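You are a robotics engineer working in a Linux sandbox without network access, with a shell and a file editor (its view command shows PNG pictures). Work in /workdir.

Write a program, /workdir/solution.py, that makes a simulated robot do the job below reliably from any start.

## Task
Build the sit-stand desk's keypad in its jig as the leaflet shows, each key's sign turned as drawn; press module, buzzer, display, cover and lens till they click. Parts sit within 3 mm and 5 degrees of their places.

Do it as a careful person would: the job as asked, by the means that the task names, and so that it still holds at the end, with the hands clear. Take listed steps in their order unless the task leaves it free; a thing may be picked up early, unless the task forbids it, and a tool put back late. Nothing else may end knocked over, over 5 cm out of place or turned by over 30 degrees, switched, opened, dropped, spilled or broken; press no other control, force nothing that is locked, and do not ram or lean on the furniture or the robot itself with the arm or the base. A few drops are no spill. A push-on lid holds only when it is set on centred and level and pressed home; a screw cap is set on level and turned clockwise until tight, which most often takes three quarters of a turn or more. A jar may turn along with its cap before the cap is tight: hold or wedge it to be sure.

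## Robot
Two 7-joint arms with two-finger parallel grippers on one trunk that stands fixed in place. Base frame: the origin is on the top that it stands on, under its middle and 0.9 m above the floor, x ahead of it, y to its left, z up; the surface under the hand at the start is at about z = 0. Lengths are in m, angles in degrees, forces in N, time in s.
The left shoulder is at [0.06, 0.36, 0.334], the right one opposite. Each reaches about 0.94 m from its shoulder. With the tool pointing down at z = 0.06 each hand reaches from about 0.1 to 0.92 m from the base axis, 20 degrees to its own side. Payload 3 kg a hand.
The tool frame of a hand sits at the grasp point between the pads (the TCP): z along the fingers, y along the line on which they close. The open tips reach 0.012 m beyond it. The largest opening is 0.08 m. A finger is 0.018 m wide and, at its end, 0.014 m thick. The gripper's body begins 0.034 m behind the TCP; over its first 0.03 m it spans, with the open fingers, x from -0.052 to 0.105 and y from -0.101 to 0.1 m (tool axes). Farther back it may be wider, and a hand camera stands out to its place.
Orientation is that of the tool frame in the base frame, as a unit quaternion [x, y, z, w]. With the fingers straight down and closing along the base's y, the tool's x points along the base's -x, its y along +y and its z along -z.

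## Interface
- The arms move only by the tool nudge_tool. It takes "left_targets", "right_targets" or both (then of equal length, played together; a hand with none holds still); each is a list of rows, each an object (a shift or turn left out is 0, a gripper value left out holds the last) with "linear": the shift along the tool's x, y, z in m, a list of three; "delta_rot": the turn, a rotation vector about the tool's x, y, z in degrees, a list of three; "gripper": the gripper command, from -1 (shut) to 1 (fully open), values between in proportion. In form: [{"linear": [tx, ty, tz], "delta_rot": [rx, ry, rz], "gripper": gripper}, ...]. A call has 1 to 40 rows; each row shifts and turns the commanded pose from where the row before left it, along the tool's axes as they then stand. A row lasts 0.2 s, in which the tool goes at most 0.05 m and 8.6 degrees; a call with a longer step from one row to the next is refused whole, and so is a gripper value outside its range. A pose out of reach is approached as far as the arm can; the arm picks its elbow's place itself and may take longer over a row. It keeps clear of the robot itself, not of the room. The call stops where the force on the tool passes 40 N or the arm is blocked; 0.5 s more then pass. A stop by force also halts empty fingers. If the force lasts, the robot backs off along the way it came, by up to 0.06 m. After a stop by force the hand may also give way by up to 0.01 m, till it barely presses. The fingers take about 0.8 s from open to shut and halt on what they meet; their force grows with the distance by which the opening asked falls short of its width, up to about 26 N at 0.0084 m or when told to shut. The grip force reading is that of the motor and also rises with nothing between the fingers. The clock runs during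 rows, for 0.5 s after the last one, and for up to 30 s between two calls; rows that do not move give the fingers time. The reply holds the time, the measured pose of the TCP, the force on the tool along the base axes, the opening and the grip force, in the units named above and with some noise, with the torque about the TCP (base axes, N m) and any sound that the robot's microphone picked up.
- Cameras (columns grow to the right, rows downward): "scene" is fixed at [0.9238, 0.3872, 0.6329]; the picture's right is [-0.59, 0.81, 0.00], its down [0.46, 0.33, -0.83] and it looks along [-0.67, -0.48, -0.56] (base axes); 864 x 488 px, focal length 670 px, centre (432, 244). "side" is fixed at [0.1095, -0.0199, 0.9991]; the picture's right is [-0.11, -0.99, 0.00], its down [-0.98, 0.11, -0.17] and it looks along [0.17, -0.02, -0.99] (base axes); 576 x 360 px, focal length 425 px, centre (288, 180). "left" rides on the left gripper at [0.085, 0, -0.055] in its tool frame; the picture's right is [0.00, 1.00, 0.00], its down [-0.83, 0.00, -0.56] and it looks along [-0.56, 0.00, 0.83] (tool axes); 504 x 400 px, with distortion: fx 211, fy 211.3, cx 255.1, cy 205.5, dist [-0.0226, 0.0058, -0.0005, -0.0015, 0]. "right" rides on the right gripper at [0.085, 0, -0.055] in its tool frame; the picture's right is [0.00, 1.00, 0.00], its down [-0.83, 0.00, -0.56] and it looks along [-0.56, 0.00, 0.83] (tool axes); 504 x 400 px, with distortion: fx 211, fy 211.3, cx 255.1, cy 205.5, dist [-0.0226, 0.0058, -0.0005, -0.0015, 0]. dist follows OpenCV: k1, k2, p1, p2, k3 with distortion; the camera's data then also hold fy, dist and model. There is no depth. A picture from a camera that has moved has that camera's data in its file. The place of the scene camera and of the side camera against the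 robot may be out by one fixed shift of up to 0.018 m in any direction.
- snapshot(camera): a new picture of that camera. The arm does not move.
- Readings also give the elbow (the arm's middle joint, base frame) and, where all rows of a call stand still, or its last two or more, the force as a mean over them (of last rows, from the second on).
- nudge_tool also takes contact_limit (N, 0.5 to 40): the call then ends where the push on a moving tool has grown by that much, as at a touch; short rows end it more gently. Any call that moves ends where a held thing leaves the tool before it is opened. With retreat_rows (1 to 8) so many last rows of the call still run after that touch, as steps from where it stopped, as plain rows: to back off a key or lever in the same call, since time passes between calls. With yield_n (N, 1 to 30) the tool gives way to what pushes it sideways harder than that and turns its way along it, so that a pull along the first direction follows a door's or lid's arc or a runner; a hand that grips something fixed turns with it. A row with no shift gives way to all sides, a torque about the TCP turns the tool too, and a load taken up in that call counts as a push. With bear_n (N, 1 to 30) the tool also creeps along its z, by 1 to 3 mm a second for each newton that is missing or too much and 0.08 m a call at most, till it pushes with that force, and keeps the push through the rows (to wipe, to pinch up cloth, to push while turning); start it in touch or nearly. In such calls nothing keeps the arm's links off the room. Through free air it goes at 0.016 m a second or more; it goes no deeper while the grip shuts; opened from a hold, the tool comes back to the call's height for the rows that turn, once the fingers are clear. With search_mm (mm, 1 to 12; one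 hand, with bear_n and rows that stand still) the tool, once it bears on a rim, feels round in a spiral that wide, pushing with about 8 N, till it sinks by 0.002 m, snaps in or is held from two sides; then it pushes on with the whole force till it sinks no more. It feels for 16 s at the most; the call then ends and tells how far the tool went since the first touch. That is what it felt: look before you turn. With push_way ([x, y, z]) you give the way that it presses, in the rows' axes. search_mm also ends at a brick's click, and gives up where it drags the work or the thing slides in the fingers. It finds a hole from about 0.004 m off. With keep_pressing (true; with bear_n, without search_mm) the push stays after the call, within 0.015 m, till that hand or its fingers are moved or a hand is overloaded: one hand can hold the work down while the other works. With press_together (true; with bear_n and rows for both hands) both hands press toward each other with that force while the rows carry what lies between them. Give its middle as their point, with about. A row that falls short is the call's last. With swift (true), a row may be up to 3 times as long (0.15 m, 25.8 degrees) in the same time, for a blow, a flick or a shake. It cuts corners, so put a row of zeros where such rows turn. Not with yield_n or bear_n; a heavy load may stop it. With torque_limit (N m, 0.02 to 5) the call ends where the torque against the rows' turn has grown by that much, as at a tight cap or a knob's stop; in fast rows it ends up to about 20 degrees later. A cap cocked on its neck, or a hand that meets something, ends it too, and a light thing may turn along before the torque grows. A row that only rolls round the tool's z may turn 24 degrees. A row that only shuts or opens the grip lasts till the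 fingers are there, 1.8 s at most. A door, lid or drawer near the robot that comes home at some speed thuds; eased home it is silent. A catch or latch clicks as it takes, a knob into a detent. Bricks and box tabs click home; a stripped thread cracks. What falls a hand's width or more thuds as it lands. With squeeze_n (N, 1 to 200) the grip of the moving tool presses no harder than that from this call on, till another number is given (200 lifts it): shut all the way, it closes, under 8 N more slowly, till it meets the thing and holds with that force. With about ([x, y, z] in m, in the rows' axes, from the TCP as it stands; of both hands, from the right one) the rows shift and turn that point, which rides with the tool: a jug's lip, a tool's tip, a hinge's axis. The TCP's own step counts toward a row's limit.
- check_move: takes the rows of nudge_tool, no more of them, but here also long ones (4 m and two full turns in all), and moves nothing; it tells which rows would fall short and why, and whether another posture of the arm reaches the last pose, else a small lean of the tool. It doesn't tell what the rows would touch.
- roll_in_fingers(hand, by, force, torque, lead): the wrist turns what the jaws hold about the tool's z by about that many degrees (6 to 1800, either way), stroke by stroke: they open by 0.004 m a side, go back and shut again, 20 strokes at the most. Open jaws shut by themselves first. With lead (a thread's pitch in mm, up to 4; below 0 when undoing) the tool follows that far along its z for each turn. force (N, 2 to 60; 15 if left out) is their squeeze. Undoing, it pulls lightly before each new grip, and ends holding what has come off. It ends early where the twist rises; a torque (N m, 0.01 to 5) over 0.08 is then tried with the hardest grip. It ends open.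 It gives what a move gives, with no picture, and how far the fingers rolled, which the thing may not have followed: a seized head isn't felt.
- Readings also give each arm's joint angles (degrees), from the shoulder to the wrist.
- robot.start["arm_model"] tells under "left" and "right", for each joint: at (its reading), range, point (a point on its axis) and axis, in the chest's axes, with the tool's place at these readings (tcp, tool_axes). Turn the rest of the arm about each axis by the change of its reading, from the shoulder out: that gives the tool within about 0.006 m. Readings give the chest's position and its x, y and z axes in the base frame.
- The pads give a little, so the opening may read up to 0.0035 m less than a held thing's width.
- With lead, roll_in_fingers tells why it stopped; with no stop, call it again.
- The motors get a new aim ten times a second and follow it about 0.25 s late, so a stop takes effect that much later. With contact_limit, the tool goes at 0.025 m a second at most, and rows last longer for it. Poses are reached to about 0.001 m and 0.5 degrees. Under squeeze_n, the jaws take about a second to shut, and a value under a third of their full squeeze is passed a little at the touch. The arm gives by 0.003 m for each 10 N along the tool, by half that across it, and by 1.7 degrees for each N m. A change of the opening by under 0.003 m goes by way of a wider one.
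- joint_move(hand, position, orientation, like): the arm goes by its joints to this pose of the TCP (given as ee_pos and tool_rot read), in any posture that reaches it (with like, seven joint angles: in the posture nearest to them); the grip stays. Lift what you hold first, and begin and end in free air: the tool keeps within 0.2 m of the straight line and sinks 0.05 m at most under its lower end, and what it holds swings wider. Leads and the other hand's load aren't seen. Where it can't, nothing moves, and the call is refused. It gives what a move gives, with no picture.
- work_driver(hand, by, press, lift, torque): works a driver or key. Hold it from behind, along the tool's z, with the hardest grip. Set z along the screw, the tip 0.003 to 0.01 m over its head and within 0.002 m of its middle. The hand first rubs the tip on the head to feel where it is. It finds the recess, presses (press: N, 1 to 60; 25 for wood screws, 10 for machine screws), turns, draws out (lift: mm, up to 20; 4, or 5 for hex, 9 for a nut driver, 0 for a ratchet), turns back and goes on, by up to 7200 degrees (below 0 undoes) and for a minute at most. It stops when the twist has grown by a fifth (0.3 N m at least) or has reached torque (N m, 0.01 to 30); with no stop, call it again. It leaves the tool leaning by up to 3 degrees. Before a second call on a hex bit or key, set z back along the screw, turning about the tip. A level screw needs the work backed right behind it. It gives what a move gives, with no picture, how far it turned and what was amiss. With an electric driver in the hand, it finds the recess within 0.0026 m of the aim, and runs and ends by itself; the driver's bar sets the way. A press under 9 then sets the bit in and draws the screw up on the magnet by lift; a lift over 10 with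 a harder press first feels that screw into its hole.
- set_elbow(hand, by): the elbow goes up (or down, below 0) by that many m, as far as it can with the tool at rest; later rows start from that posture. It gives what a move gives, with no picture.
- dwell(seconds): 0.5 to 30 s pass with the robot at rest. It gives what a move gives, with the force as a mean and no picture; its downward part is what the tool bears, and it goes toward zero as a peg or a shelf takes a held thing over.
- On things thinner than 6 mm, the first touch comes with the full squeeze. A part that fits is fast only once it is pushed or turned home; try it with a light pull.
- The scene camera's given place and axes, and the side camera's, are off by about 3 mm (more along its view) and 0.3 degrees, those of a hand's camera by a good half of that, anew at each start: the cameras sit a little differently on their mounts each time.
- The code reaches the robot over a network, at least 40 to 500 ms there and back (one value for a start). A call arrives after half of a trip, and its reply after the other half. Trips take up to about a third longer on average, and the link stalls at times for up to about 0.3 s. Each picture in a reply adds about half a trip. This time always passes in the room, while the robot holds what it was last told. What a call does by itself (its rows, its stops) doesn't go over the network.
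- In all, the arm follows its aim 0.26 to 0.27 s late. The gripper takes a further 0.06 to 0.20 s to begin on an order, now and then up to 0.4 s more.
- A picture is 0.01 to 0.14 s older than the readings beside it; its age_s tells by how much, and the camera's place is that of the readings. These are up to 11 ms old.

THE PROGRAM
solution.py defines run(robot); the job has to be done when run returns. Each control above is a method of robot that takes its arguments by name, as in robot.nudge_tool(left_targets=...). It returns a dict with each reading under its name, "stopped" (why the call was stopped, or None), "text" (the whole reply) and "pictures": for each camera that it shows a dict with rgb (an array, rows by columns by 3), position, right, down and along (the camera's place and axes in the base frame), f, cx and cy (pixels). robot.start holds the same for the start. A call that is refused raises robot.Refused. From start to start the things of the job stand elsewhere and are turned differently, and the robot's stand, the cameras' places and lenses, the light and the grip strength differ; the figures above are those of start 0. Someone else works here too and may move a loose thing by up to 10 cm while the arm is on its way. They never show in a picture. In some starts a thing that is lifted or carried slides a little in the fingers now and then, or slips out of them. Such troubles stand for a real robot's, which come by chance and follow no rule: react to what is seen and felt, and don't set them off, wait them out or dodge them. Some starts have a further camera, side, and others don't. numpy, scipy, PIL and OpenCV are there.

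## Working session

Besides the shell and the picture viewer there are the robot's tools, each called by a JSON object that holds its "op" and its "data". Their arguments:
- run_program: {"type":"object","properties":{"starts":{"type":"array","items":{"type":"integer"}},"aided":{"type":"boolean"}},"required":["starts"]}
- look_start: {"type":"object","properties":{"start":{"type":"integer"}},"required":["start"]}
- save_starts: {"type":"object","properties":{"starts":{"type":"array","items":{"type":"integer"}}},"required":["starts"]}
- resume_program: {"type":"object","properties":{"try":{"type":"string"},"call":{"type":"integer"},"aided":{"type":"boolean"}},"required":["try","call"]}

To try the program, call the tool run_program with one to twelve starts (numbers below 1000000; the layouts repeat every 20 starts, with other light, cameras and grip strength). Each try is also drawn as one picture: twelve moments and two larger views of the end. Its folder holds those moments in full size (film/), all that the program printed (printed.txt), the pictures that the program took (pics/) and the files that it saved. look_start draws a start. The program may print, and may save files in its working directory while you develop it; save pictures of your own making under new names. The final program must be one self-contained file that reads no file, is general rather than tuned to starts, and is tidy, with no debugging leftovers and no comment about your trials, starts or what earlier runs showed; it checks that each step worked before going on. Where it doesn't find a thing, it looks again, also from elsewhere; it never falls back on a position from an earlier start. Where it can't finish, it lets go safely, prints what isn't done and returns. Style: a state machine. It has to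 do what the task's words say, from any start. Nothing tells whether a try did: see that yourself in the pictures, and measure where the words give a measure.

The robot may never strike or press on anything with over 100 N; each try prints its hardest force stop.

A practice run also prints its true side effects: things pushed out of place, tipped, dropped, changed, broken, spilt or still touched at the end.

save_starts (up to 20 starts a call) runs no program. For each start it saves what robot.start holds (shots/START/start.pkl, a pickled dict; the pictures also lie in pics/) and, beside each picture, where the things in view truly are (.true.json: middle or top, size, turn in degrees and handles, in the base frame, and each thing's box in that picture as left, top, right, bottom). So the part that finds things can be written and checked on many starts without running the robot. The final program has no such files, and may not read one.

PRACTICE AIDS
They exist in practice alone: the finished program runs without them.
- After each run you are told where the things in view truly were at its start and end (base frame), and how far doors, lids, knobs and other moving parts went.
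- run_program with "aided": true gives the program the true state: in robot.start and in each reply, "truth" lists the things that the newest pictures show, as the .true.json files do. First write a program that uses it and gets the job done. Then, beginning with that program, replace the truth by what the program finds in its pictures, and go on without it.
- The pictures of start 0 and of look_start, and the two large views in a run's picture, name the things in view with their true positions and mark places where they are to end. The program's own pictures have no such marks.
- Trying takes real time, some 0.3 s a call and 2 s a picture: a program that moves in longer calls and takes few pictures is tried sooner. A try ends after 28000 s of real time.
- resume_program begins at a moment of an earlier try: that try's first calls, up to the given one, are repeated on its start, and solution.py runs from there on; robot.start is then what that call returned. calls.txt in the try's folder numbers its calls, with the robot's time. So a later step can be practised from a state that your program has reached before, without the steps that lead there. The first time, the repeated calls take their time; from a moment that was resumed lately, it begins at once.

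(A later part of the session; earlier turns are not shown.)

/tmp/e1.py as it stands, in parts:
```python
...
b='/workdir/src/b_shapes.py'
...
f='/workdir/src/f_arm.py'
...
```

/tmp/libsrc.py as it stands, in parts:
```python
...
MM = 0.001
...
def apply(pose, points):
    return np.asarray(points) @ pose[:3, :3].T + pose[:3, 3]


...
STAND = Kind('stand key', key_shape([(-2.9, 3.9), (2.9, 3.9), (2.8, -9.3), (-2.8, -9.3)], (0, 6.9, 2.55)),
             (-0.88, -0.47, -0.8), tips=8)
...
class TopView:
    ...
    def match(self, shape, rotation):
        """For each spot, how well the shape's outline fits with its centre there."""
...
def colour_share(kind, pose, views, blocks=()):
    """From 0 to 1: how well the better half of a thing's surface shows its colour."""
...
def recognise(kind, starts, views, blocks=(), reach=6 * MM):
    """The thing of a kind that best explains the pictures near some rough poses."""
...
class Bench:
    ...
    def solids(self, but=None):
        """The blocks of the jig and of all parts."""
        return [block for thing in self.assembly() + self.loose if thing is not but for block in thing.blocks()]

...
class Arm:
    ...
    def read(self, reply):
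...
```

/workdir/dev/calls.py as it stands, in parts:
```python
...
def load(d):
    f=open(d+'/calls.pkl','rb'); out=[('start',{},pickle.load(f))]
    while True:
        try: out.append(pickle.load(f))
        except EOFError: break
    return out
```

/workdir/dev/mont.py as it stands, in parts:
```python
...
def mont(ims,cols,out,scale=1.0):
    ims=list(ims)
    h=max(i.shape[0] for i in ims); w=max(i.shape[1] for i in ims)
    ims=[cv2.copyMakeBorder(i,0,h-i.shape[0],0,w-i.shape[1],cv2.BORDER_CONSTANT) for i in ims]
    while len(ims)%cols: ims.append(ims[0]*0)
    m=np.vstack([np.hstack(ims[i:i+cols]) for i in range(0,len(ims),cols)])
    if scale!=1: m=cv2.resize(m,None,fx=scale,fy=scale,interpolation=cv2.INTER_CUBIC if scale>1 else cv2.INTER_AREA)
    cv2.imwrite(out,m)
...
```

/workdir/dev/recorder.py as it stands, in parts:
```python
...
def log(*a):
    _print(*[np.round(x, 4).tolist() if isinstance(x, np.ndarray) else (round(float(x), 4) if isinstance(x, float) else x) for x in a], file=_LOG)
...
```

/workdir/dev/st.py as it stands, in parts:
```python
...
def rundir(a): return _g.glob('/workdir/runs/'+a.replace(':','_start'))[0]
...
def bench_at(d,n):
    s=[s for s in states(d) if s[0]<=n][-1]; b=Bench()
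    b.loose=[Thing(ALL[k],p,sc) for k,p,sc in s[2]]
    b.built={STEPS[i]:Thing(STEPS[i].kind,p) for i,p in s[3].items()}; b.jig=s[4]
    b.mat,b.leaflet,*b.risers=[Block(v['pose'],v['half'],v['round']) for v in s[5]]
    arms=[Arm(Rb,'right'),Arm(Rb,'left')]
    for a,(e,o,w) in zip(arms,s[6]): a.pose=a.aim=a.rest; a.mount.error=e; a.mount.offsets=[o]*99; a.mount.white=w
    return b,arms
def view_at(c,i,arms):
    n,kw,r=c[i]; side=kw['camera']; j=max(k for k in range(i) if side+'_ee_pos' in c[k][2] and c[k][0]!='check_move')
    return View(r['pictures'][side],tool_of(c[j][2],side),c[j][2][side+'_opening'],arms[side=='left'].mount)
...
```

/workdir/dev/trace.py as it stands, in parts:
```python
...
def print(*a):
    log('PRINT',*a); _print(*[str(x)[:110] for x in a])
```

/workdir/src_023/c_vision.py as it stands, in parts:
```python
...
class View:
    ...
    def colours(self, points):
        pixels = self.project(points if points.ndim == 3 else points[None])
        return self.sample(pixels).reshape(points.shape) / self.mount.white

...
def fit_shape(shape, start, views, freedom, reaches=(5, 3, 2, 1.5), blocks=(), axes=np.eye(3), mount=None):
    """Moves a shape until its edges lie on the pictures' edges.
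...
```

```bash
cd /workdir && grep -n "stand" runs/023_start33/log.txt | cut -c1-170 | head -50; cat dev/zz.py; cat src/d_search.py
```

```text
16:   found stand key 191.52 -95.58 9.15 -0.00 -0.00 -15.52 0.66
450:CHOOSE_GRASP #788 t=919.0 cpu=85 right stand key
451:   plan right stand key direct cost 1.1 open 36 grasp 191.52 -95.58 29.15 -0.00 -0.00 164.48
452:INSPECT #790 t=919.0 cpu=85 right stand key
453:   measure stand key 191.09 -95.71 9.16 -0.00 -0.00 -14.59 0.37 moved 0.5 2
454:CHOOSE_GRASP #798 t=933.4 cpu=86 right stand key
455:SEARCH #798 t=933.4 cpu=86 right stand key
456:   found stand key 244.37 -135.22 9.05 -0.00 -0.00 14.17 0.73
457:CHOOSE_GRASP #807 t=943.3 cpu=87 right stand key
458:   plan right stand key direct cost 1.5 open 36 grasp 244.37 -135.22 29.05 -0.00 -0.00 -165.83
459:INSPECT #809 t=943.3 cpu=87 right stand key
460:   measure stand key 244.37 -135.17 9.11 0.00 -0.00 13.66 0.42 moved 0.1 2
461:CHOOSE_GRASP #817 t=957.5 cpu=88 right stand key
462:SEARCH #817 t=957.5 cpu=88 right stand key
463:CHOOSE_GRASP #893 t=1013.7 cpu=95 left stand key
464:SEARCH #893 t=1013.7 cpu=95 left stand key
467:CHOOSE_GRASP #969 t=1068.6 cpu=100 right stand key
468:SEARCH #969 t=1068.6 cpu=100 right stand key
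471:   found stand key 244.52 -135.31 8.94 -0.00 0.00 14.64 0.65
472:CHOOSE_GRASP #1045 t=1124.6 cpu=103 left stand key
473:   plan left stand key direct cost 1.2 open 36 grasp 244.52 -135.31 28.94 -0.00 0.00 14.64
474:INSPECT #1047 t=1124.6 cpu=103 left stand key
475:   measure stand key 244.32 -135.26 9.08 -0.00 0.00 14.11 0.74 moved 0.3 2
476:CHOOSE_GRASP #1055 t=1136.9 cpu=104 left stand key
477:   plan left stand key direct cost -0.7 open 36 grasp 244.32 -135.26 29.08 -0.00 0.00 14.11
478:PICK #1056 t=1136.9 cpu=104 left stand key
484:CARRY #1064 t=1148.3 cpu=104 left stand key
488:INSERT #1067 t=1152.7 cpu=104 left stand key
493:CHECK #1077 t=1166.6 cpu=104 left stand key
495:   placed stand key 0.78 0.67 0.21 1.75 -2.45 0.20 0.63 2
496:NEXT_STEP #1082 t=1170.0 cpu=104 left stand key
505:   placed stand key 0.99 0.36 -0.44 0.09 -0.80 -0.57 0.73 2
# zoomed crops at every INSPECT of a kind: python3 dev/zz.py 018:29 buzzer [from to]
exec(open('/workdir/dev/st.py').read())
d=rundir(sys.argv[1]); c=load(d); k=ALL[sys.argv[2]]; a,z=(int(sys.argv[3]),int(sys.argv[4])) if len(sys.argv)>3 else (0,9999)
ims=[]; seen=set()
for s in states(d):
    n=s[0]
    if a<=n<=z and s[1]=='CHOOSE_GRASP' and c[n][0]=='snapshot' and n not in seen:
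        seen.add(n); b,arms=bench_at(d,n); L=[t for t in b.loose if t.kind is k]
        ii=[i for i in range(n-9,n+1) if c[i][0]=='snapshot'][-2:]
        V=[view_at(c,i,arms) for i in ii]
        if not L: continue
        t=min(L,key=lambda t:np.linalg.norm(t.centre-V[-1].tool[:3,3]))
        for i,v in zip(ii,V):
            ims.append(lab(draw(v,[(k.shape,t.pose)],centre=t.centre,half=22,z=5,gain=2.2),'%d %.2f t%.0f'%(i,t.score,tilt_of(t.pose))))
mont(ims[:32],8,'/tmp/a.png')


# ---------------------------------------------------------------- finding things in pictures

CUBE_TURNS = Rotation.create_group('O').as_matrix().round()
LEAFLET_SIZE = (420, 320)


@dataclass(eq=False)
class Thing:
    kind: Kind
    pose: np.ndarray
    score: float = 0.0

    @property
    def centre(self):
        return apply(self.pose, self.kind.shape.centre)

    def blocks(self, grow=0.0):
        return self.kind.shape.blocks_at(self.pose, grow)

    def distance_to(self, other):
        points = np.r_[apply(self.pose, self.kind.shape.skin), [self.centre]]
        return min(block.distance(points).min() for block in other.blocks())

    def overlaps(self, other):
        return min(self.distance_to(other), other.distance_to(self)) < -2.5 * MM


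class TopView:
    """Pictures laid flat on one level; each spot comes from the picture that sees it most steeply."""
    CELL = 1.5 * MM
    FLATTEST = 0.55

    def __init__(self, views, level, around=None, reach=0.22):
        middles = np.array([view.eye[:2] for view in views] if around is None else [around[:2]])
        self.level = level
        self.low = np.maximum(middles.min(0) - reach, (0.06, -0.57))
        high = np.minimum(middles.max(0) + reach, (0.6, 0.57))
        xs, ys = (np.arange(a, b, self.CELL) for a, b in zip(self.low, high))
        points = np.stack(np.broadcast_arrays(xs[None], ys[:, None], level), -1)
        self.rgb = np.ones(points.shape, np.float32)
        self.grain = np.zeros((*points.shape[:2], 2), np.float32)
        self.eyes = np.zeros(points.shape) + Z
        steepest = np.full(points.shape[:2], self.FLATTEST)
        for view in views:
            shown = cv2.erode(view.shows(points).astype(np.uint8), np.ones((3, 3)))
            steep = shown * unit(view.eye - points)[..., 2]
            rgb, better = view.colours(points).astype(np.float32), steep > steepest
            self.rgb[better], self.eyes[better], steepest[better] = rgb[better], view.eye, steep[better]
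            self.grain[better] = grain_of(rgb, 0.1)[better]
        self.grain = cv2.GaussianBlur(self.grain, (0, 0), 0.7)
        self.seen = steepest > self.FLATTEST

    def place(self, cells):
        return self.low + np.asarray(cells) * self.CELL

    def match(self, shape, rotation):
        """For each spot, how well the shape's outline fits with its centre there."""
        points, tangents = shape.seen_from(shape.centre + rotation.T @ [0.02, 0.02, 1])
        cells = np.round((points - shape.centre) @ rotation[:2].T / self.CELL).astype(int)
        doubled = -(tangents @ rotation[:2].T @ [1, 1j]) ** 2
        reach = np.abs(cells).max(0)
        stencil = np.zeros(2 * reach[::-1] + 1, complex)
        np.add.at(stencil, tuple((cells + reach).T[::-1]), doubled / np.abs(doubled).sum())
        return sum(cv2.filter2D(self.grain[..., i], -1, part.astype(np.float32), borderType=cv2.BORDER_CONSTANT)
                   for i, part in enumerate((stencil.real, stencil.imag)))

    def candidates(self, kind, rest, count, taken=()):
        """The likeliest sightings (eye, point, rotation) of a thing that lies with one of its sides up."""
        size, upright = np.abs(rest) @ kind.shape.size, rest[2, 2] > 0.5
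        if not kind.small:
            period = kind.period
        elif upright and abs(size[0] - size[1]) < MM:
            period = 90 if kind.period else 1
        else:
            period = 180
        yaws = np.arange(0, period, min(15, 0.4 / size[:2].max()))
        matches = np.array([self.match(kind.shape, turn(Z, yaw) @ rest) for yaw in yaws])
        width = int(size[:2].min() / self.CELL) | 1
        colour = cv2.blur(cv2.dilate(likeness(self.rgb, kind.colour).astype(np.float32), np.ones((5, 5))), (width, width))
        score = matches.max(0) * np.sqrt(np.clip(colour / 0.5, 0.1, 1))
        for block in taken:
            outline = (block.skin(0.01)[:, :2] - self.low) / self.CELL
            cv2.fillConvexPoly(score, cv2.convexHull(outline.round().astype(np.int32)), 0)
        peaks = np.argwhere((score == cv2.dilate(score, np.ones((width, width)))) & (score > 0.08))
        peaks = sorted(peaks, key=lambda cell: -score[tuple(cell)])[:count]
        doubts = (0, 90) if not upright and abs(size[0] - size[1]) < 3 * MM else (0,)
        return [(self.eyes[row, column], np.r_[self.place((column, row)), self.level],
                 turn(Z, yaws[matches[:, row, column].argmax()] + more) @ rest)
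                for row, column in peaks for more in doubts]


def locate_mat(views):
    top = TopView(views, MAT_TOP)
    mask = ((likeness(top.rgb, MAT_COLOUR) > 0.4) & top.seen).astype(np.uint8)
    _, labels, stats, _ = cv2.connectedComponentsWithStats(cv2.morphologyEx(mask, cv2.MORPH_OPEN, np.ones((5, 5))))
    large = 1 + np.flatnonzero(stats[1:, cv2.CC_STAT_AREA] * top.CELL ** 2 > 0.04 ** 2)
    if not len(large):
        return None
    centre, size, yaw = cv2.minAreaRect(np.argwhere(np.isin(labels, large))[:, ::-1].astype(np.float32))
    return Block(flat_pose([*top.place(centre), MAT_TOP - 1], yaw), np.r_[(np.array(size) + 1) * top.CELL / 2, 1])


def locate_leaflet(first, second):
    """The leaflet's stand as a block behind its printed face, from two pictures of it."""
    sift = cv2.SIFT_create(contrastThreshold=0.015)
    (spots1, marks1), (spots2, marks2) = (
        sift.detectAndCompute(cv2.cvtColor(view.rgb, cv2.COLOR_RGB2GRAY).astype(np.uint8), view.open)
        for view in (first, second))
    pairs = [a for a, b in cv2.BFMatcher().knnMatch(marks1, marks2, k=2) if a.distance < 0.85 * b.distance]
    rays1 = first.rays([spots1[pair.queryIdx].pt for pair in pairs])
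    rays2 = second.rays([spots2[pair.trainIdx].pt for pair in pairs])
    across, base = np.cross(rays1, rays2), second.eye - first.eye
    lengths = (np.cross(base, rays2) * across).sum(1) / ((across ** 2).sum(1) + 1e-12)
    points = first.eye + rays1 * lengths[:, None]
    points = points[(np.abs(unit(across) @ base) < 3 * MM) & (lengths > 0) & (lengths < 0.7) & (points[:, 2] > 0.03)]
    if len(points) < 12:
        return None
    triples = points[np.random.default_rng(0).integers(len(points), size=(500, 3))]
    normals = unit(np.cross(triples[:, 1] - triples[:, 0], triples[:, 2] - triples[:, 0]))
    near = np.abs(normals @ points.T - (normals * triples[:, 0]).sum(1, keepdims=True)) < 3 * MM
    face = points[near[(near.sum(1) * (np.abs(normals[:, 0]) > 0.5)).argmax()]]
    if len(face) < 12:
        return None
    normal = np.linalg.svd(face - face.mean(0))[2][2]
    normal *= np.sign(normal[0])
    sideways = unit(np.cross(Z, normal))
    pose = make_pose(face.mean(0), np.c_[normal, sideways, np.cross(normal, sideways)])
    span = apply(inverse(pose), face)[:, 1] / MM
    foot = -pose[2, 3] / pose[2, 2] / MM
    width, height = LEAFLET_SIZE
    return Block.of((0, 100), (span.max() - width, span.min() + width), (foot, foot + height)).at(pose)


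def rests_of(kind):
    """The ways in which a thing can lie, the flat one first."""
    if not kind.small:
        return [np.eye(3)]
    square = abs(kind.shape.size[0] - kind.shape.size[1]) < MM
    return [np.eye(3), turn(X, 90)] + ([] if square else [turn(Y, 90)])


@cache
def lookalikes(kind):
    """The turns that leave a thing's rough outline as it is, but not the thing itself."""
    found = []
    for rotation in sorted(CUBE_TURNS, key=lambda r: -np.trace(r) - 10 * r[2, 2]):
        same_outline = abs(rotation[2, 2]) == 1 and np.allclose(np.abs(rotation) @ kind.shape.size, kind.shape.size)
        is_new = all((other.T @ rotation)[2, 2] < 1 or wrap(yaw_of(other.T @ rotation), kind.period or 90)
                     for other in found)
        if same_outline and is_new and (rotation[2, 2] > 0 or kind.small or kind is FRAME):
            found.append(rotation)
    return found


def colour_share(kind, pose, views, blocks=()):
    """From 0 to 1: how well the better half of a thing's surface shows its colour."""
    points = apply(pose, kind.body.at(np.eye(4), -min(1.2 * MM, kind.body.half.min())).skin(kind.body.half.max() / 4))
    shares = []
    for view in views:
        shown = points[view.shows(points, blocks)]
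        if len(shown) > 5:
            values = np.sort(likeness(view.colours(shown), kind.colour))
            shares.append(values[len(values) // 2:].mean())
    return max(shares, default=0.0)


def best_views(point, views, count=3):
    shown = [view for view in views if view.shows(point + 5 * MM * np.array([X, -X, Y, -Y])).all()]
    return sorted(shown, key=lambda view: np.linalg.norm(view.eye - point))[:count]


def lies_flat(pose):
    return np.abs(pose[2, :3]).max() > 0.999


def recognise(kind, starts, views, blocks=(), reach=6 * MM):
    """The thing of a kind that best explains the pictures near some rough poses."""
    shape = kind.shape
    slid = [slide(shape, shape.turned(start, rotation), views, reach, blocks)
            for start in starts for rotation in lookalikes(kind)]
    fits = [fit_shape(shape, rough.pose, views,
                      (2, 2, 0.2, 0.02, 0.02, 6) if lies_flat(rough.pose) else (2, 2, 1.5, 6, 6, 6), (3, 2, 1.5), blocks)
            for rough in sorted(slid, key=lambda fit: -fit.evidence)[:6]]
    fit = max(fits, key=lambda fit: fit.evidence * (1.1 if lies_flat(fit.pose) else 1))
    freer = fit_shape(shape, fit.pose, views, (1, 1, 1, 4, 4, 3), (2, 1.5), blocks)
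    if freer.score > fit.score + 0.06:
        fit = freer
    return Thing(kind, fit.pose, fit.score * min(1.0, 0.3 + 1.4 * colour_share(kind, fit.pose, views, blocks)))
```

```bash
cd /workdir && python3 - <<'E'
exec(open('/workdir/dev/st.py').read())
d=rundir('023:33'); c=load(d); b,arms=bench_at(d,807)
t=[t for t in b.loose if t.kind is STAND][0]
ims=[]
for i in range(788,818):
    if c[i][0]=='snapshot':
        v=view_at(c,i,arms); ims.append(lab(np.clip(c[i][2]['pictures'][c[i][1]['camera']]['rgb'],0,255).astype(np.uint8).copy(),str(i)))
        if i>809:
            r=recognise(STAND,[t.pose],[v],b.solids(but=t),4*MM); f=fit_shape(STAND.shape,r.pose,[v],(1,1,1,4,4,3),(2,1.5),b.solids(but=t))
            print(i,r.score,f.score,colour_share(STAND,r.pose,[v],b.solids(but=t)), v.colours(apply(r.pose,np.array([[6,6,15.6],[-6,-6,15.6]])*MM)))
mont(ims,3,'/tmp/a.png')
E
cat src/c_vision.py
```

```text
814 0.46894064450958167 0.7388365838596472 0.24041200795618797 [[0.6397783  0.95518184 0.828693  ]
 [0.93261725 1.1776752  1.1850575 ]]
817 0.4113041503836452 0.779084422400662 0.16490430595637404 [[1.230941  1.4194522 1.5699205]
 [1.1762412 1.3774238 1.4920527]]


# ---------------------------------------------------------------- pictures and edge fitting

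CAMERA = make_pose((0.085, 0, -0.055), turn(Y, -34.25) @ turn(Z, 90))
FULL_OPENING = 0.08
TIP = 12 * MM


def finger_blocks(opening):
    """The two fingers in the tool frame."""
    inner = opening / MM / 2
    return [Block.of((-wide, wide), (side * (inner + near), side * (inner + far)), span)
            for wide, near, far, span in ((9, 0, 14, (-7, 12)), (10, 6, 21, (-18, -3)), (11, 8, 28, (-34, -18)))
            for side in (-1, 1)]


@dataclass
class Mount:
    """What is known of one hand camera's errors."""
    error: np.ndarray = field(default_factory=lambda: np.zeros(7))      # shift, turn and scale in its own frame
    offsets: list = field(default_factory=list)                         # its stated places against the tool's
    white: np.ndarray = field(default_factory=lambda: np.ones(3))       # the table's colour in its pictures

    def balance(self, views):
        pixels = np.concatenate([view.rgb[:250:5, ::5].reshape(-1, 3) for view in views])
        by_blue = pixels[np.argsort(pixels[:, 2] / (pixels[:, 0] + 1))]
        self.white = np.median(by_blue[len(pixels) // 12:len(pixels) // 3], axis=0)


def likeness(rgb, colour):
    """From 0 to 1: how much white-balanced pixels look like a colour, in shade or with some gloss."""
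    rgb = np.maximum(rgb, 0) + 0.02
    hue = np.stack([np.log(rgb[..., 0] / rgb[..., 1]), np.log(rgb[..., 2] / rgb[..., 1])], -1)
    strength = np.hypot(*colour[:2])
    along = np.array(colour[:2]) / strength
    return np.exp(-((hue @ along - strength) / (0.08 + 0.35 * strength)) ** 2
                  - ((hue @ [-along[1], along[0]]) / (0.07 + 0.15 * strength)) ** 2
                  - ((np.log(rgb.mean(-1)) - colour[2]) / 0.8) ** 2)


def grain_of(rgb, faint):
    """Each spot's edge direction as a doubled angle, with a strength that levels off at 1."""
    tone = np.log(np.maximum(rgb, 0) + 0.1).astype(np.float32)
    slope = cv2.Sobel(tone, -1, 1, 0, scale=1 / 8) + 1j * cv2.Sobel(tone, -1, 0, 1, scale=1 / 8)
    doubled = (slope ** 2).sum(-1)
    doubled /= np.abs(doubled) + faint ** 2
    return np.stack([doubled.real, doubled.imag], -1)


class View:
    """One picture of a hand camera, with the pose of the tool that carried it."""

    def __init__(self, picture, tool, opening, mount):
        self.rgb = cv2.GaussianBlur(np.asarray(picture['rgb'], np.float32), (0, 0), 0.5)
        axes = Rotation.from_matrix(np.c_[picture['right'], picture['down'], picture['along']])
        self.stated = make_pose(picture['position'], axes.as_matrix())
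        self.focal = np.array([picture['f'], picture.get('fy', picture['f'])])
        self.centre = np.array([picture['cx'], picture['cy']])
        self.distortion = np.array(picture.get('dist', np.zeros(5)), float)
        self.mount = mount
        mount.offsets.append(self.stated[:3, 3] - (tool @ CAMERA)[:3, 3])
        self.remount()
        self.open = np.zeros(self.rgb.shape[:2], np.uint8)
        self.open[4:-4, 4:-4] = 1
        for block in [*finger_blocks(opening), Block.of((-24, 22), (-102, 102), (-60, -34))]:
            outline = self.project(block.at(self.tool, 1.0 * MM).skin(0.03))
            cv2.fillConvexPoly(self.open, cv2.convexHull(outline.round().astype(np.int32)), 0)

    def remount(self):
        """Takes over what the mount knows by now."""
        error, nominal = self.mount.error, shifted(self.stated, -np.median(self.mount.offsets, axis=0))
        self.tool = nominal @ inverse(CAMERA)
        self.camera = nominal @ make_pose(error[:3], turn(error[3:6]))
        self.eye = self.camera[:3, 3]
        self.zoom = 1 + error[6]

    @cached_property
    def grain(self):
        return grain_of(self.rgb / self.mount.white, 0.12)

    def project(self, points):
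        local = (np.asarray(points) - self.eye) @ self.camera[:3, :3]
        depth = np.maximum(local[..., 2], 1e-3)
        x, y = np.clip(local[..., 0] / depth, -3, 3), np.clip(local[..., 1] / depth, -3, 3)
        k1, k2, p1, p2, k3 = self.distortion
        r2 = np.minimum(x * x + y * y, 3)
        radial = 1 + r2 * (k1 + r2 * (k2 + r2 * k3))
        bent = np.stack([x * radial + 2 * p1 * x * y + p2 * (r2 + 2 * x * x),
                         y * radial + p1 * (r2 + 2 * y * y) + 2 * p2 * x * y], -1)
        return bent * self.focal * self.zoom + self.centre

    def rays(self, pixels):
        plain = (np.asarray(pixels, float).reshape(-1, 1, 2) - self.centre) / (self.focal * self.zoom)
        ideal = cv2.undistortPoints(plain, np.eye(3), self.distortion)[:, 0]
        return unit(np.c_[ideal, np.ones(len(ideal))] @ self.camera[:3, :3].T)

    def sample(self, pixels):
        pixels = np.asarray(pixels, np.float32)
        return cv2.remap(self.rgb, pixels[..., 0], pixels[..., 1], cv2.INTER_CUBIC, None, cv2.BORDER_REPLICATE)

    def colours(self, points):
        pixels = self.project(points if points.ndim == 3 else points[None])
        return self.sample(pixels).reshape(points.shape) / self.mount.white

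    def shows(self, points, blocks=()):
        pixels = np.clip(self.project(points).round().astype(int), 0, np.array(self.open.shape[::-1]) - 1)
        shown = self.open[pixels[..., 1], pixels[..., 0]] > 0
        for block in blocks:
            shown &= ~block.hides(points, self.eye)
        return shown

    def outline(self, shape, pose, blocks):
        """A shape's edge points that show in the picture, their pixels and the way the edges run there."""
        points, tangents = shape.seen_from(apply(inverse(pose), self.eye))
        shown = self.shows(apply(pose, points), blocks)
        pixels = self.project(apply(pose, points[shown]))
        return points[shown], pixels, unit(self.project(apply(pose, (points + 1e-4 * tangents)[shown])) - pixels)

    def find_edges(self, pixels, along, reach):
        """Looks across each model edge: where the picture's edge lies, its normal and its strength."""
        normals = np.c_[-along[:, 1], along[:, 0]]
        steps = np.arange(-reach - 1, reach + 1.01, 0.25)
        across = pixels[:, None] + normals[:, None] * steps[:, None]
        profile = sum(self.sample(across + k * along[:, None]) for k in (-1, 0, 1)) / 3
        slope = np.linalg.norm(profile[:, 4:] - profile[:, :-4], axis=2)
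        before, middle, after = slope[:, :-2], slope[:, 1:-1], slope[:, 2:]
        steps = steps[3:-3]
        peaks = np.where((middle > before) & (middle >= after), middle, 0)
        best = np.arange(len(pixels)), (np.sqrt(peaks) * np.exp(-(steps / reach) ** 2)).argmax(1)
        bend = np.minimum(before[best] - 2 * middle[best] + after[best], -1e-6)
        offsets = steps[best[1]] + 0.25 * np.clip(0.5 * (before[best] - after[best]) / bend, -1, 1)
        return pixels + normals * offsets[:, None], normals, peaks[best]


@dataclass
class Fit:
    pose: np.ndarray
    score: float
    count: int

    @property
    def evidence(self):
        """Grows with each edge point that is found and falls with each one that is missing."""
        return self.count * (self.score - 0.3)


def slide(shape, start, views, reach, blocks=(), axes=(X, Y)):
    """Tries all shifts along two axes up to a reach, for where the pictures' edges run most like the shape's."""
    centre = apply(start, shape.centre)
    step = min(np.linalg.norm(view.eye - centre) / view.focal[0] for view in views)
    ticks = np.linspace(-reach, reach, 2 * int(reach / step) + 1)
    shifts = np.stack(np.meshgrid(ticks, ticks), -1).reshape(-1, 2) @ axes
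    total, count = np.zeros(len(shifts)), 0
    for view in views:
        _, pixels, along = view.outline(shape, start, blocks)
        if len(pixels):
            moved = pixels + (view.project(centre + shifts) - view.project(centre))[:, None]
            doubled = -(along @ [1, 1j]) ** 2
            grain = cv2.remap(view.grain, moved.astype(np.float32), None, cv2.INTER_LINEAR)
            total += grain.reshape(len(shifts), -1) @ np.c_[doubled.real, doubled.imag].ravel()
            count += len(pixels)
    return Fit(shifted(start, shifts[total.argmax()]), total.max() / max(count, 1), count)


def fit_shape(shape, start, views, freedom, reaches=(5, 3, 2, 1.5), blocks=(), axes=np.eye(3), mount=None):
    """Moves a shape until its edges lie on the pictures' edges.

    freedom holds how far it may plausibly be from start: three shifts (mm) and three turns
    (degrees) along axes. If mount is given, the camera's mount is fitted too.
    The score is the share of the edge points that found a clear edge right under them;
    it is less if those of one direction found none.
    """
    scale = np.r_[np.array(freedom[:3]) * MM, freedom[3:]]
    if mount is not None:
        scale = np.r_[scale, [3 * MM] * 3, [0.3] * 3, 0.002]
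        first_error = mount.error
    pivot = apply(start, shape.centre)

    def pose_for(state):
        change = state * scale
        if mount is not None:
            mount.error = first_error + change[6:]
            for view in views:
                view.remount()
        rotation = turn(axes @ change[3:6])
        return make_pose(pivot - rotation @ pivot + axes @ change[:3], rotation) @ start

    def misses(state):
        pose = pose_for(state)
        return np.concatenate([((view.project(apply(pose, points)) - found) * normals).sum(1)
                               for view, points, found, normals in matches])

    state = np.zeros(len(scale))
    for reach in reaches:
        pose, matches, strengths = pose_for(state), [], []
        for view in views:
            points, pixels, along = view.outline(shape, pose, blocks)
            if len(points):
                found, normals, strength = view.find_edges(pixels, along, reach)
                matches.append((view, points, found, normals))
                strengths.append(strength)
        if not matches:
            return Fit(pose, 0.0, 0)
        trust = np.clip((np.concatenate(strengths) - 2) / 8, 0, 1)
        miss = misses(state)
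        slopes = np.stack([(misses(state + step) - miss) / 1e-3 for step in 1e-3 * np.eye(len(state))], 1)
        change = np.zeros(len(state))
        for width in (reach / 2, reach / 3, reach / 4, reach / 4):
            weights = trust / (1 + ((miss + slopes @ change) / width) ** 2) / (2 * width) ** 2
            weighted = slopes.T * weights
            change = -np.linalg.solve(weighted @ slopes + np.eye(len(state)), weighted @ miss + state)
        state = state + change
    found = trust * np.exp(-(misses(state) / 0.8) ** 2)
    ways = (np.concatenate([match[3] for match in matches]) @ [[1, 0.7, 0, -0.7], [0, 0.7, 1, 0.7]]) ** 4
    weakest = ((found @ ways + 1) / (ways.sum(0) + 1)).min()
    return Fit(pose_for(state), float(min(found.mean(), weakest + 0.25)), len(found))
```

View /tmp/a.png

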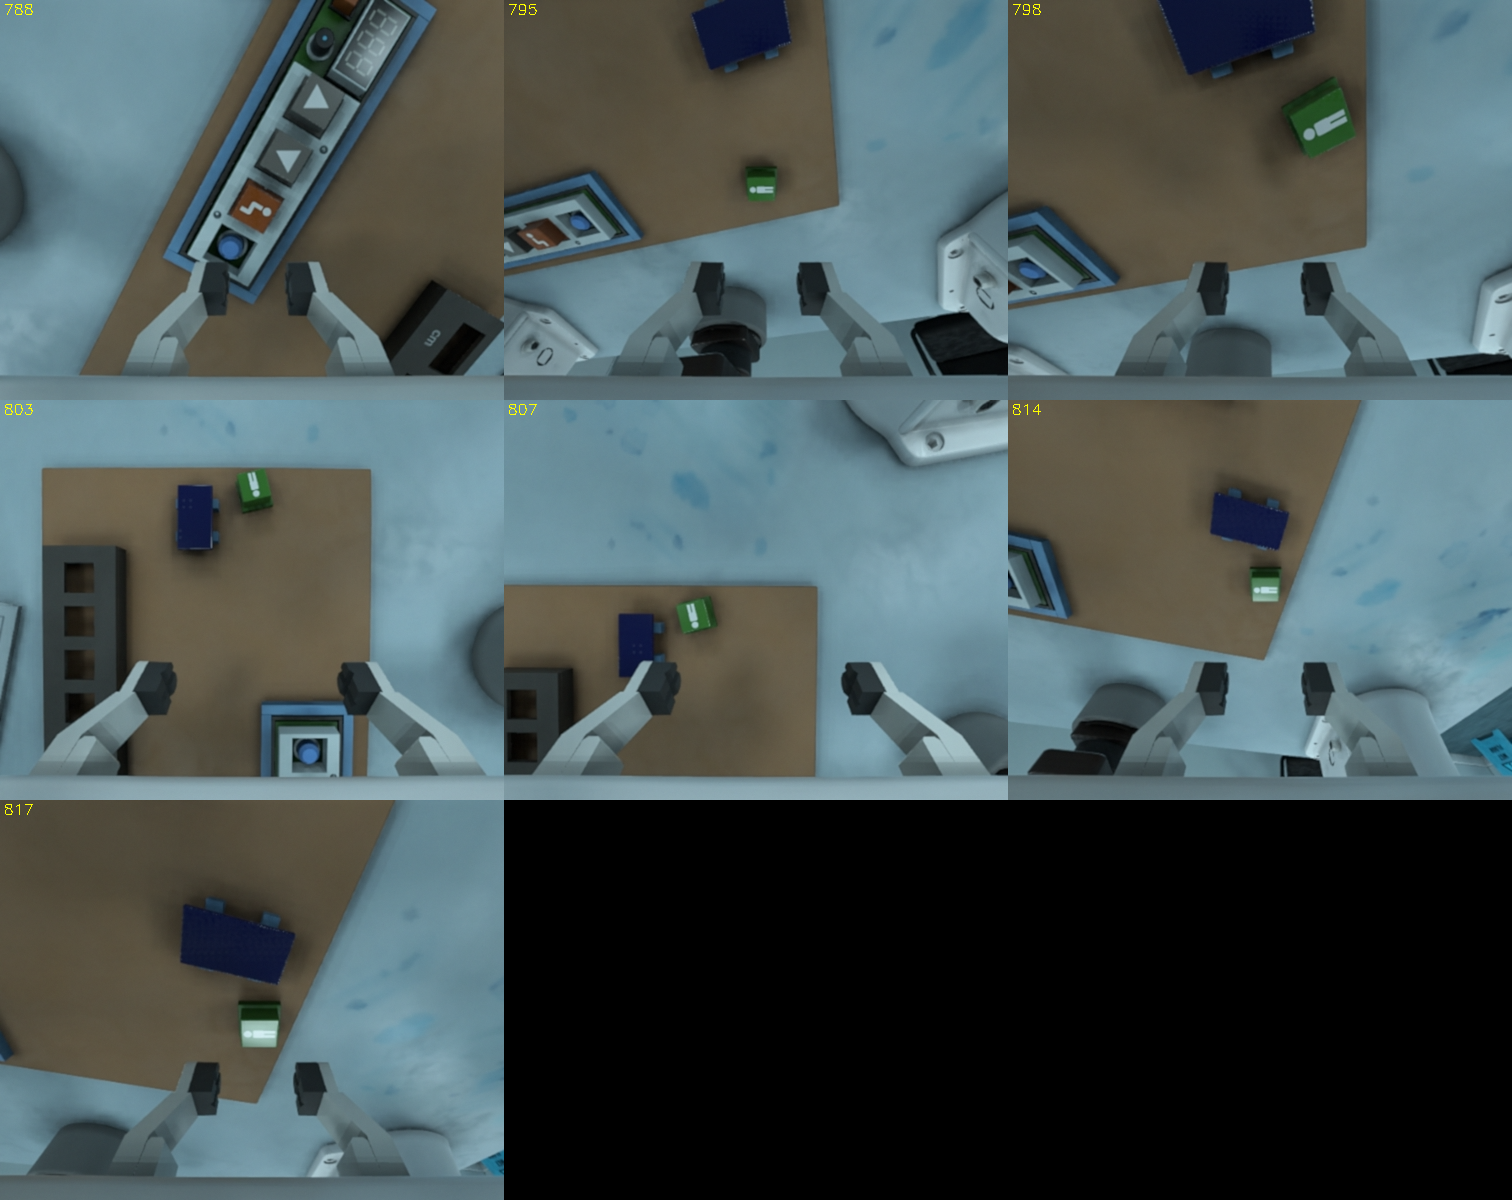

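```bash
cd /workdir && python3 - <<'E'
import glob,re,collections
P=collections.defaultdict(list); M=collections.defaultdict(list)
for d in sorted(glob.glob('/workdir/runs/0[12][0-9]_*')):
    if int(d.split('/')[-1][:3])<17: continue
    try: L=open(d+'/log.txt').read().split('\n')
    except: continue
    for i,l in enumerate(L):
        m=re.match(r'   placed ([a-z ]+) (.*) (\S+) (\d)$',l)
        if m: P[m[1]].append((float(m[3]),d[-11:].replace('_start',':'),i+1))
        m=re.match(r'   measure ([a-z ]+) (.*) (\S+) moved (\S+) (\d)$',l)
        if m: M[m[1]].append((float(m[3]),d[-11:].replace('_start',':'),i+1,m[4]))
for k,v in P.items():
    v.sort(); print('placed',k,len(v),'med',v[len(v)//2][0],v[:6])
for k,v in M.items():
    v.sort(); print('meas',k,len(v),'med',v[len(v)//2][0],[x for x in v if x[0]<0.55][:12])
E
```

```text
placed circuit board 33 med 0.87 [(0.73, '023:22', 49), (0.78, '020:37', 41), (0.84, '018:25', 41), (0.84, '018:28', 41), (0.84, '018:30', 49), (0.84, '020:39', 41)]
placed radio module 30 med 0.79 [(0.48, '023:30', 85), (0.6, '018:22', 83), (0.64, '018:30', 110), (0.66, '020:22', 81), (0.69, '018:24', 72), (0.7, '023:24', 69)]
placed buzzer 26 med 0.71 [(0.63, '020:34', 139), (0.64, '023:30', 228), (0.67, '017:39', 96), (0.68, '018:21', 126), (0.68, '018:23', 94), (0.68, '018:26', 110)]
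placed display 27 med 0.77 [(0.65, '018:23', 133), (0.67, '023:30', 267), (0.69, '023:33', 147), (0.7, '018:21', 151), (0.73, '020:31', 130), (0.74, '018:27', 134)]
placed key dome 189 med 0.69 [(0.55, '023:34', 266), (0.57, '023:30', 366), (0.58, '023:30', 372), (0.59, '023:30', 368), (0.6, '018:23', 206), (0.6, '018:23', 253)]
placed key frame 23 med 0.89 [(0.78, '023:33', 373), (0.81, '023:30', 394), (0.82, '018:28', 294), (0.87, '018:20', 294), (0.87, '020:24', 516), (0.88, '020:31', 258)]
placed arrow key 90 med 0.79 [(0.67, '023:34', 436), (0.7, '023:33', 396), (0.71, '023:24', 465), (0.71, '023:30', 485), (0.71, '023:30', 563), (0.72, '017:20', 363)]
placed sit key 45 med 0.82 [(0.69, '023:30', 567), (0.74, '023:34', 438), (0.76, '018:26', 371), (0.76, '023:30', 525), (0.77, '020:29', 446), (0.77, '023:33', 448)]
placed stand key 45 med 0.79 [(0.63, '023:33', 495), (0.65, '023:30', 553), (0.67, '020:29', 448), (0.69, '023:30', 559), (0.7, '018:23', 385), (0.7, '023:30', 569)]
placed cover 21 med 0.72 [(0.62, '023:30', 597), (0.64, '023:37', 650), (0.67, '023:33', 551), (0.69, '023:24', 493), (0.7, '020:32', 422), (0.71, '017:39', 397)]
placed lens 31 med 0.65 [(0.51, '023:37', 674), (0.52, '023:24', 519), (0.53, '023:30', 635), (0.56, '020:24', 1021), (0.56, '023:38', 485), (0.58, '018:23', 437)]
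meas circuit board 41 med 0.85 []
meas radio module 48 med 0.7 [(0.16, '018:29', 46, '42.2'), (0.34, '023:31', 47, '0.4'), (0.36, '023:30', 54, '0.7'), (0.48, '023:30', 61, '0.4')]
meas buzzer 68 med 0.74 [(0.12, '018:29', 244, '11.2'), (0.4, '018:29', 233, '0.7'), (0.43, '018:29', 166, '0.7'), (0.48, '018:29', 100, '0.4'), (0.5, '018:23', 74, '0.8'), (0.5, '018:29', 185, '0.8'), (0.52, '018:29', 132, '0.3')]
meas display 35 med 0.78 []
meas key dome 155 med 0.76 [(0.31, '023:37', 360, '11.6'), (0.36, '020:24', 412, '0.6'), (0.41, '023:38', 248, '7.0'), (0.42, '020:24', 417, '27.1'), (0.42, '023:37', 307, '8.9'), (0.43, '020:29', 222, '0.6'), (0.44, '023:24', 305, '10.9'), (0.44, '023:37', 218, '6.1'), (0.44, '023:37', 340, '10.5'), (0.46, '020:24', 461, '10.9'), (0.47, '023:37', 331, '7.2'), (0.48, '023:37', 347, '0.4')]
meas key frame 26 med 0.88 []
meas arrow key 59 med 0.66 [(0.19, '023:36', 87, '15.7')]
meas sit key 31 med 0.73 []
meas stand key 27 med 0.73 [(0.37, '023:33', 453, '0.5'), (0.42, '023:33', 460, '0.1')]
meas cover 25 med 0.72 []
meas lens 37 med 0.8 []
```

```bash
cd /workdir && python3 dev/summ.py 023_start37 023_start30 023_start34; 
```

```text
== 023_start37 real s 1890 cpu s 121 calls 1251
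  survey 116, board/r 53, module/r 37, buzzer/r 32, display/r 63 [L92 INSPE2 CARRY2 LAY_D1 L108:it has slid in the fingers], dome/l 44 w1, dome/l 59 [L160 INSPE2 LAY_D1], dome/r 129 [L198 INSPE5 LAY_D2 SEARC2], dome/l 369 c8 [L262 INSPE13 LAY_D3 SEARC7 RECOV2 L326:the fingers did not close on it; L355:the fingers did not close on it], frame/l 32, arrow/l 33, arrow/l 67 w1 [L463 INSPE2 LAY_D1], sit/l 63 w1 [L503 INSPE2 LAY_D1], stand/l 129 w36 [L542 INSPE2 CARRY3 INSER3 LAY_D1 L571:it does not go in; L585:it does not go in], cover/l 38, lens/l 45 [L651 PRESS1], survey 0 [L683  L685:The keypad is built.]
== 023_start30 real s 1883 cpu s 135 calls 1017
  survey 144, board/r 65, module/r 83 [L49 INSPE2 SEARC1], buzzer/r 270 c77 [L86 INSPE3 RECOV1 SEARC2 LAY_D1 L98:the fingers did not close on it; L102:there is no way to take it; unw; unw], display/r 75 [L229 INSPE2 LAY_D1], dome/r 39, dome/r 40, dome/l 51, dome/l 41, frame/l 47, arrow/r 93 c28 [L395 INSPE2 LAY_D1], arrow/l 63 w1, sit/l 80 w1 [L486 INSPE2 LAY_D1], stand/l 88 w1 [L526 PRESS1 unw], cover/r 64, lens/r 71 w1 [L598 PRESS1], survey 0 [L636  L638:The keypad is built.]
== 023_start34 real s 1327 cpu s 45 calls 838
  survey 134, board/r 58, module/r 42, buzzer/r 36, display/l 86 [L95 INSPE2 LAY_D1], dome/r 45, dome/r 35, dome/r 33, dome/l 94 w1 [L215 INSPE2 LAY_D1 SEARC1], frame/l 38, arrow/l 50 w2, arrow/l 71 w1 [L321 INSPE2 RECOV1 L331:the fingers met something on the way down], sit/r 75 [L361 INSPE2 LAY_D1], stand/l 49, cover/l 71 w2 [L429  unw], lens/l 62 w1 [L469 PRESS1], survey 0 [L504  L506:The keypad is built.]
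```

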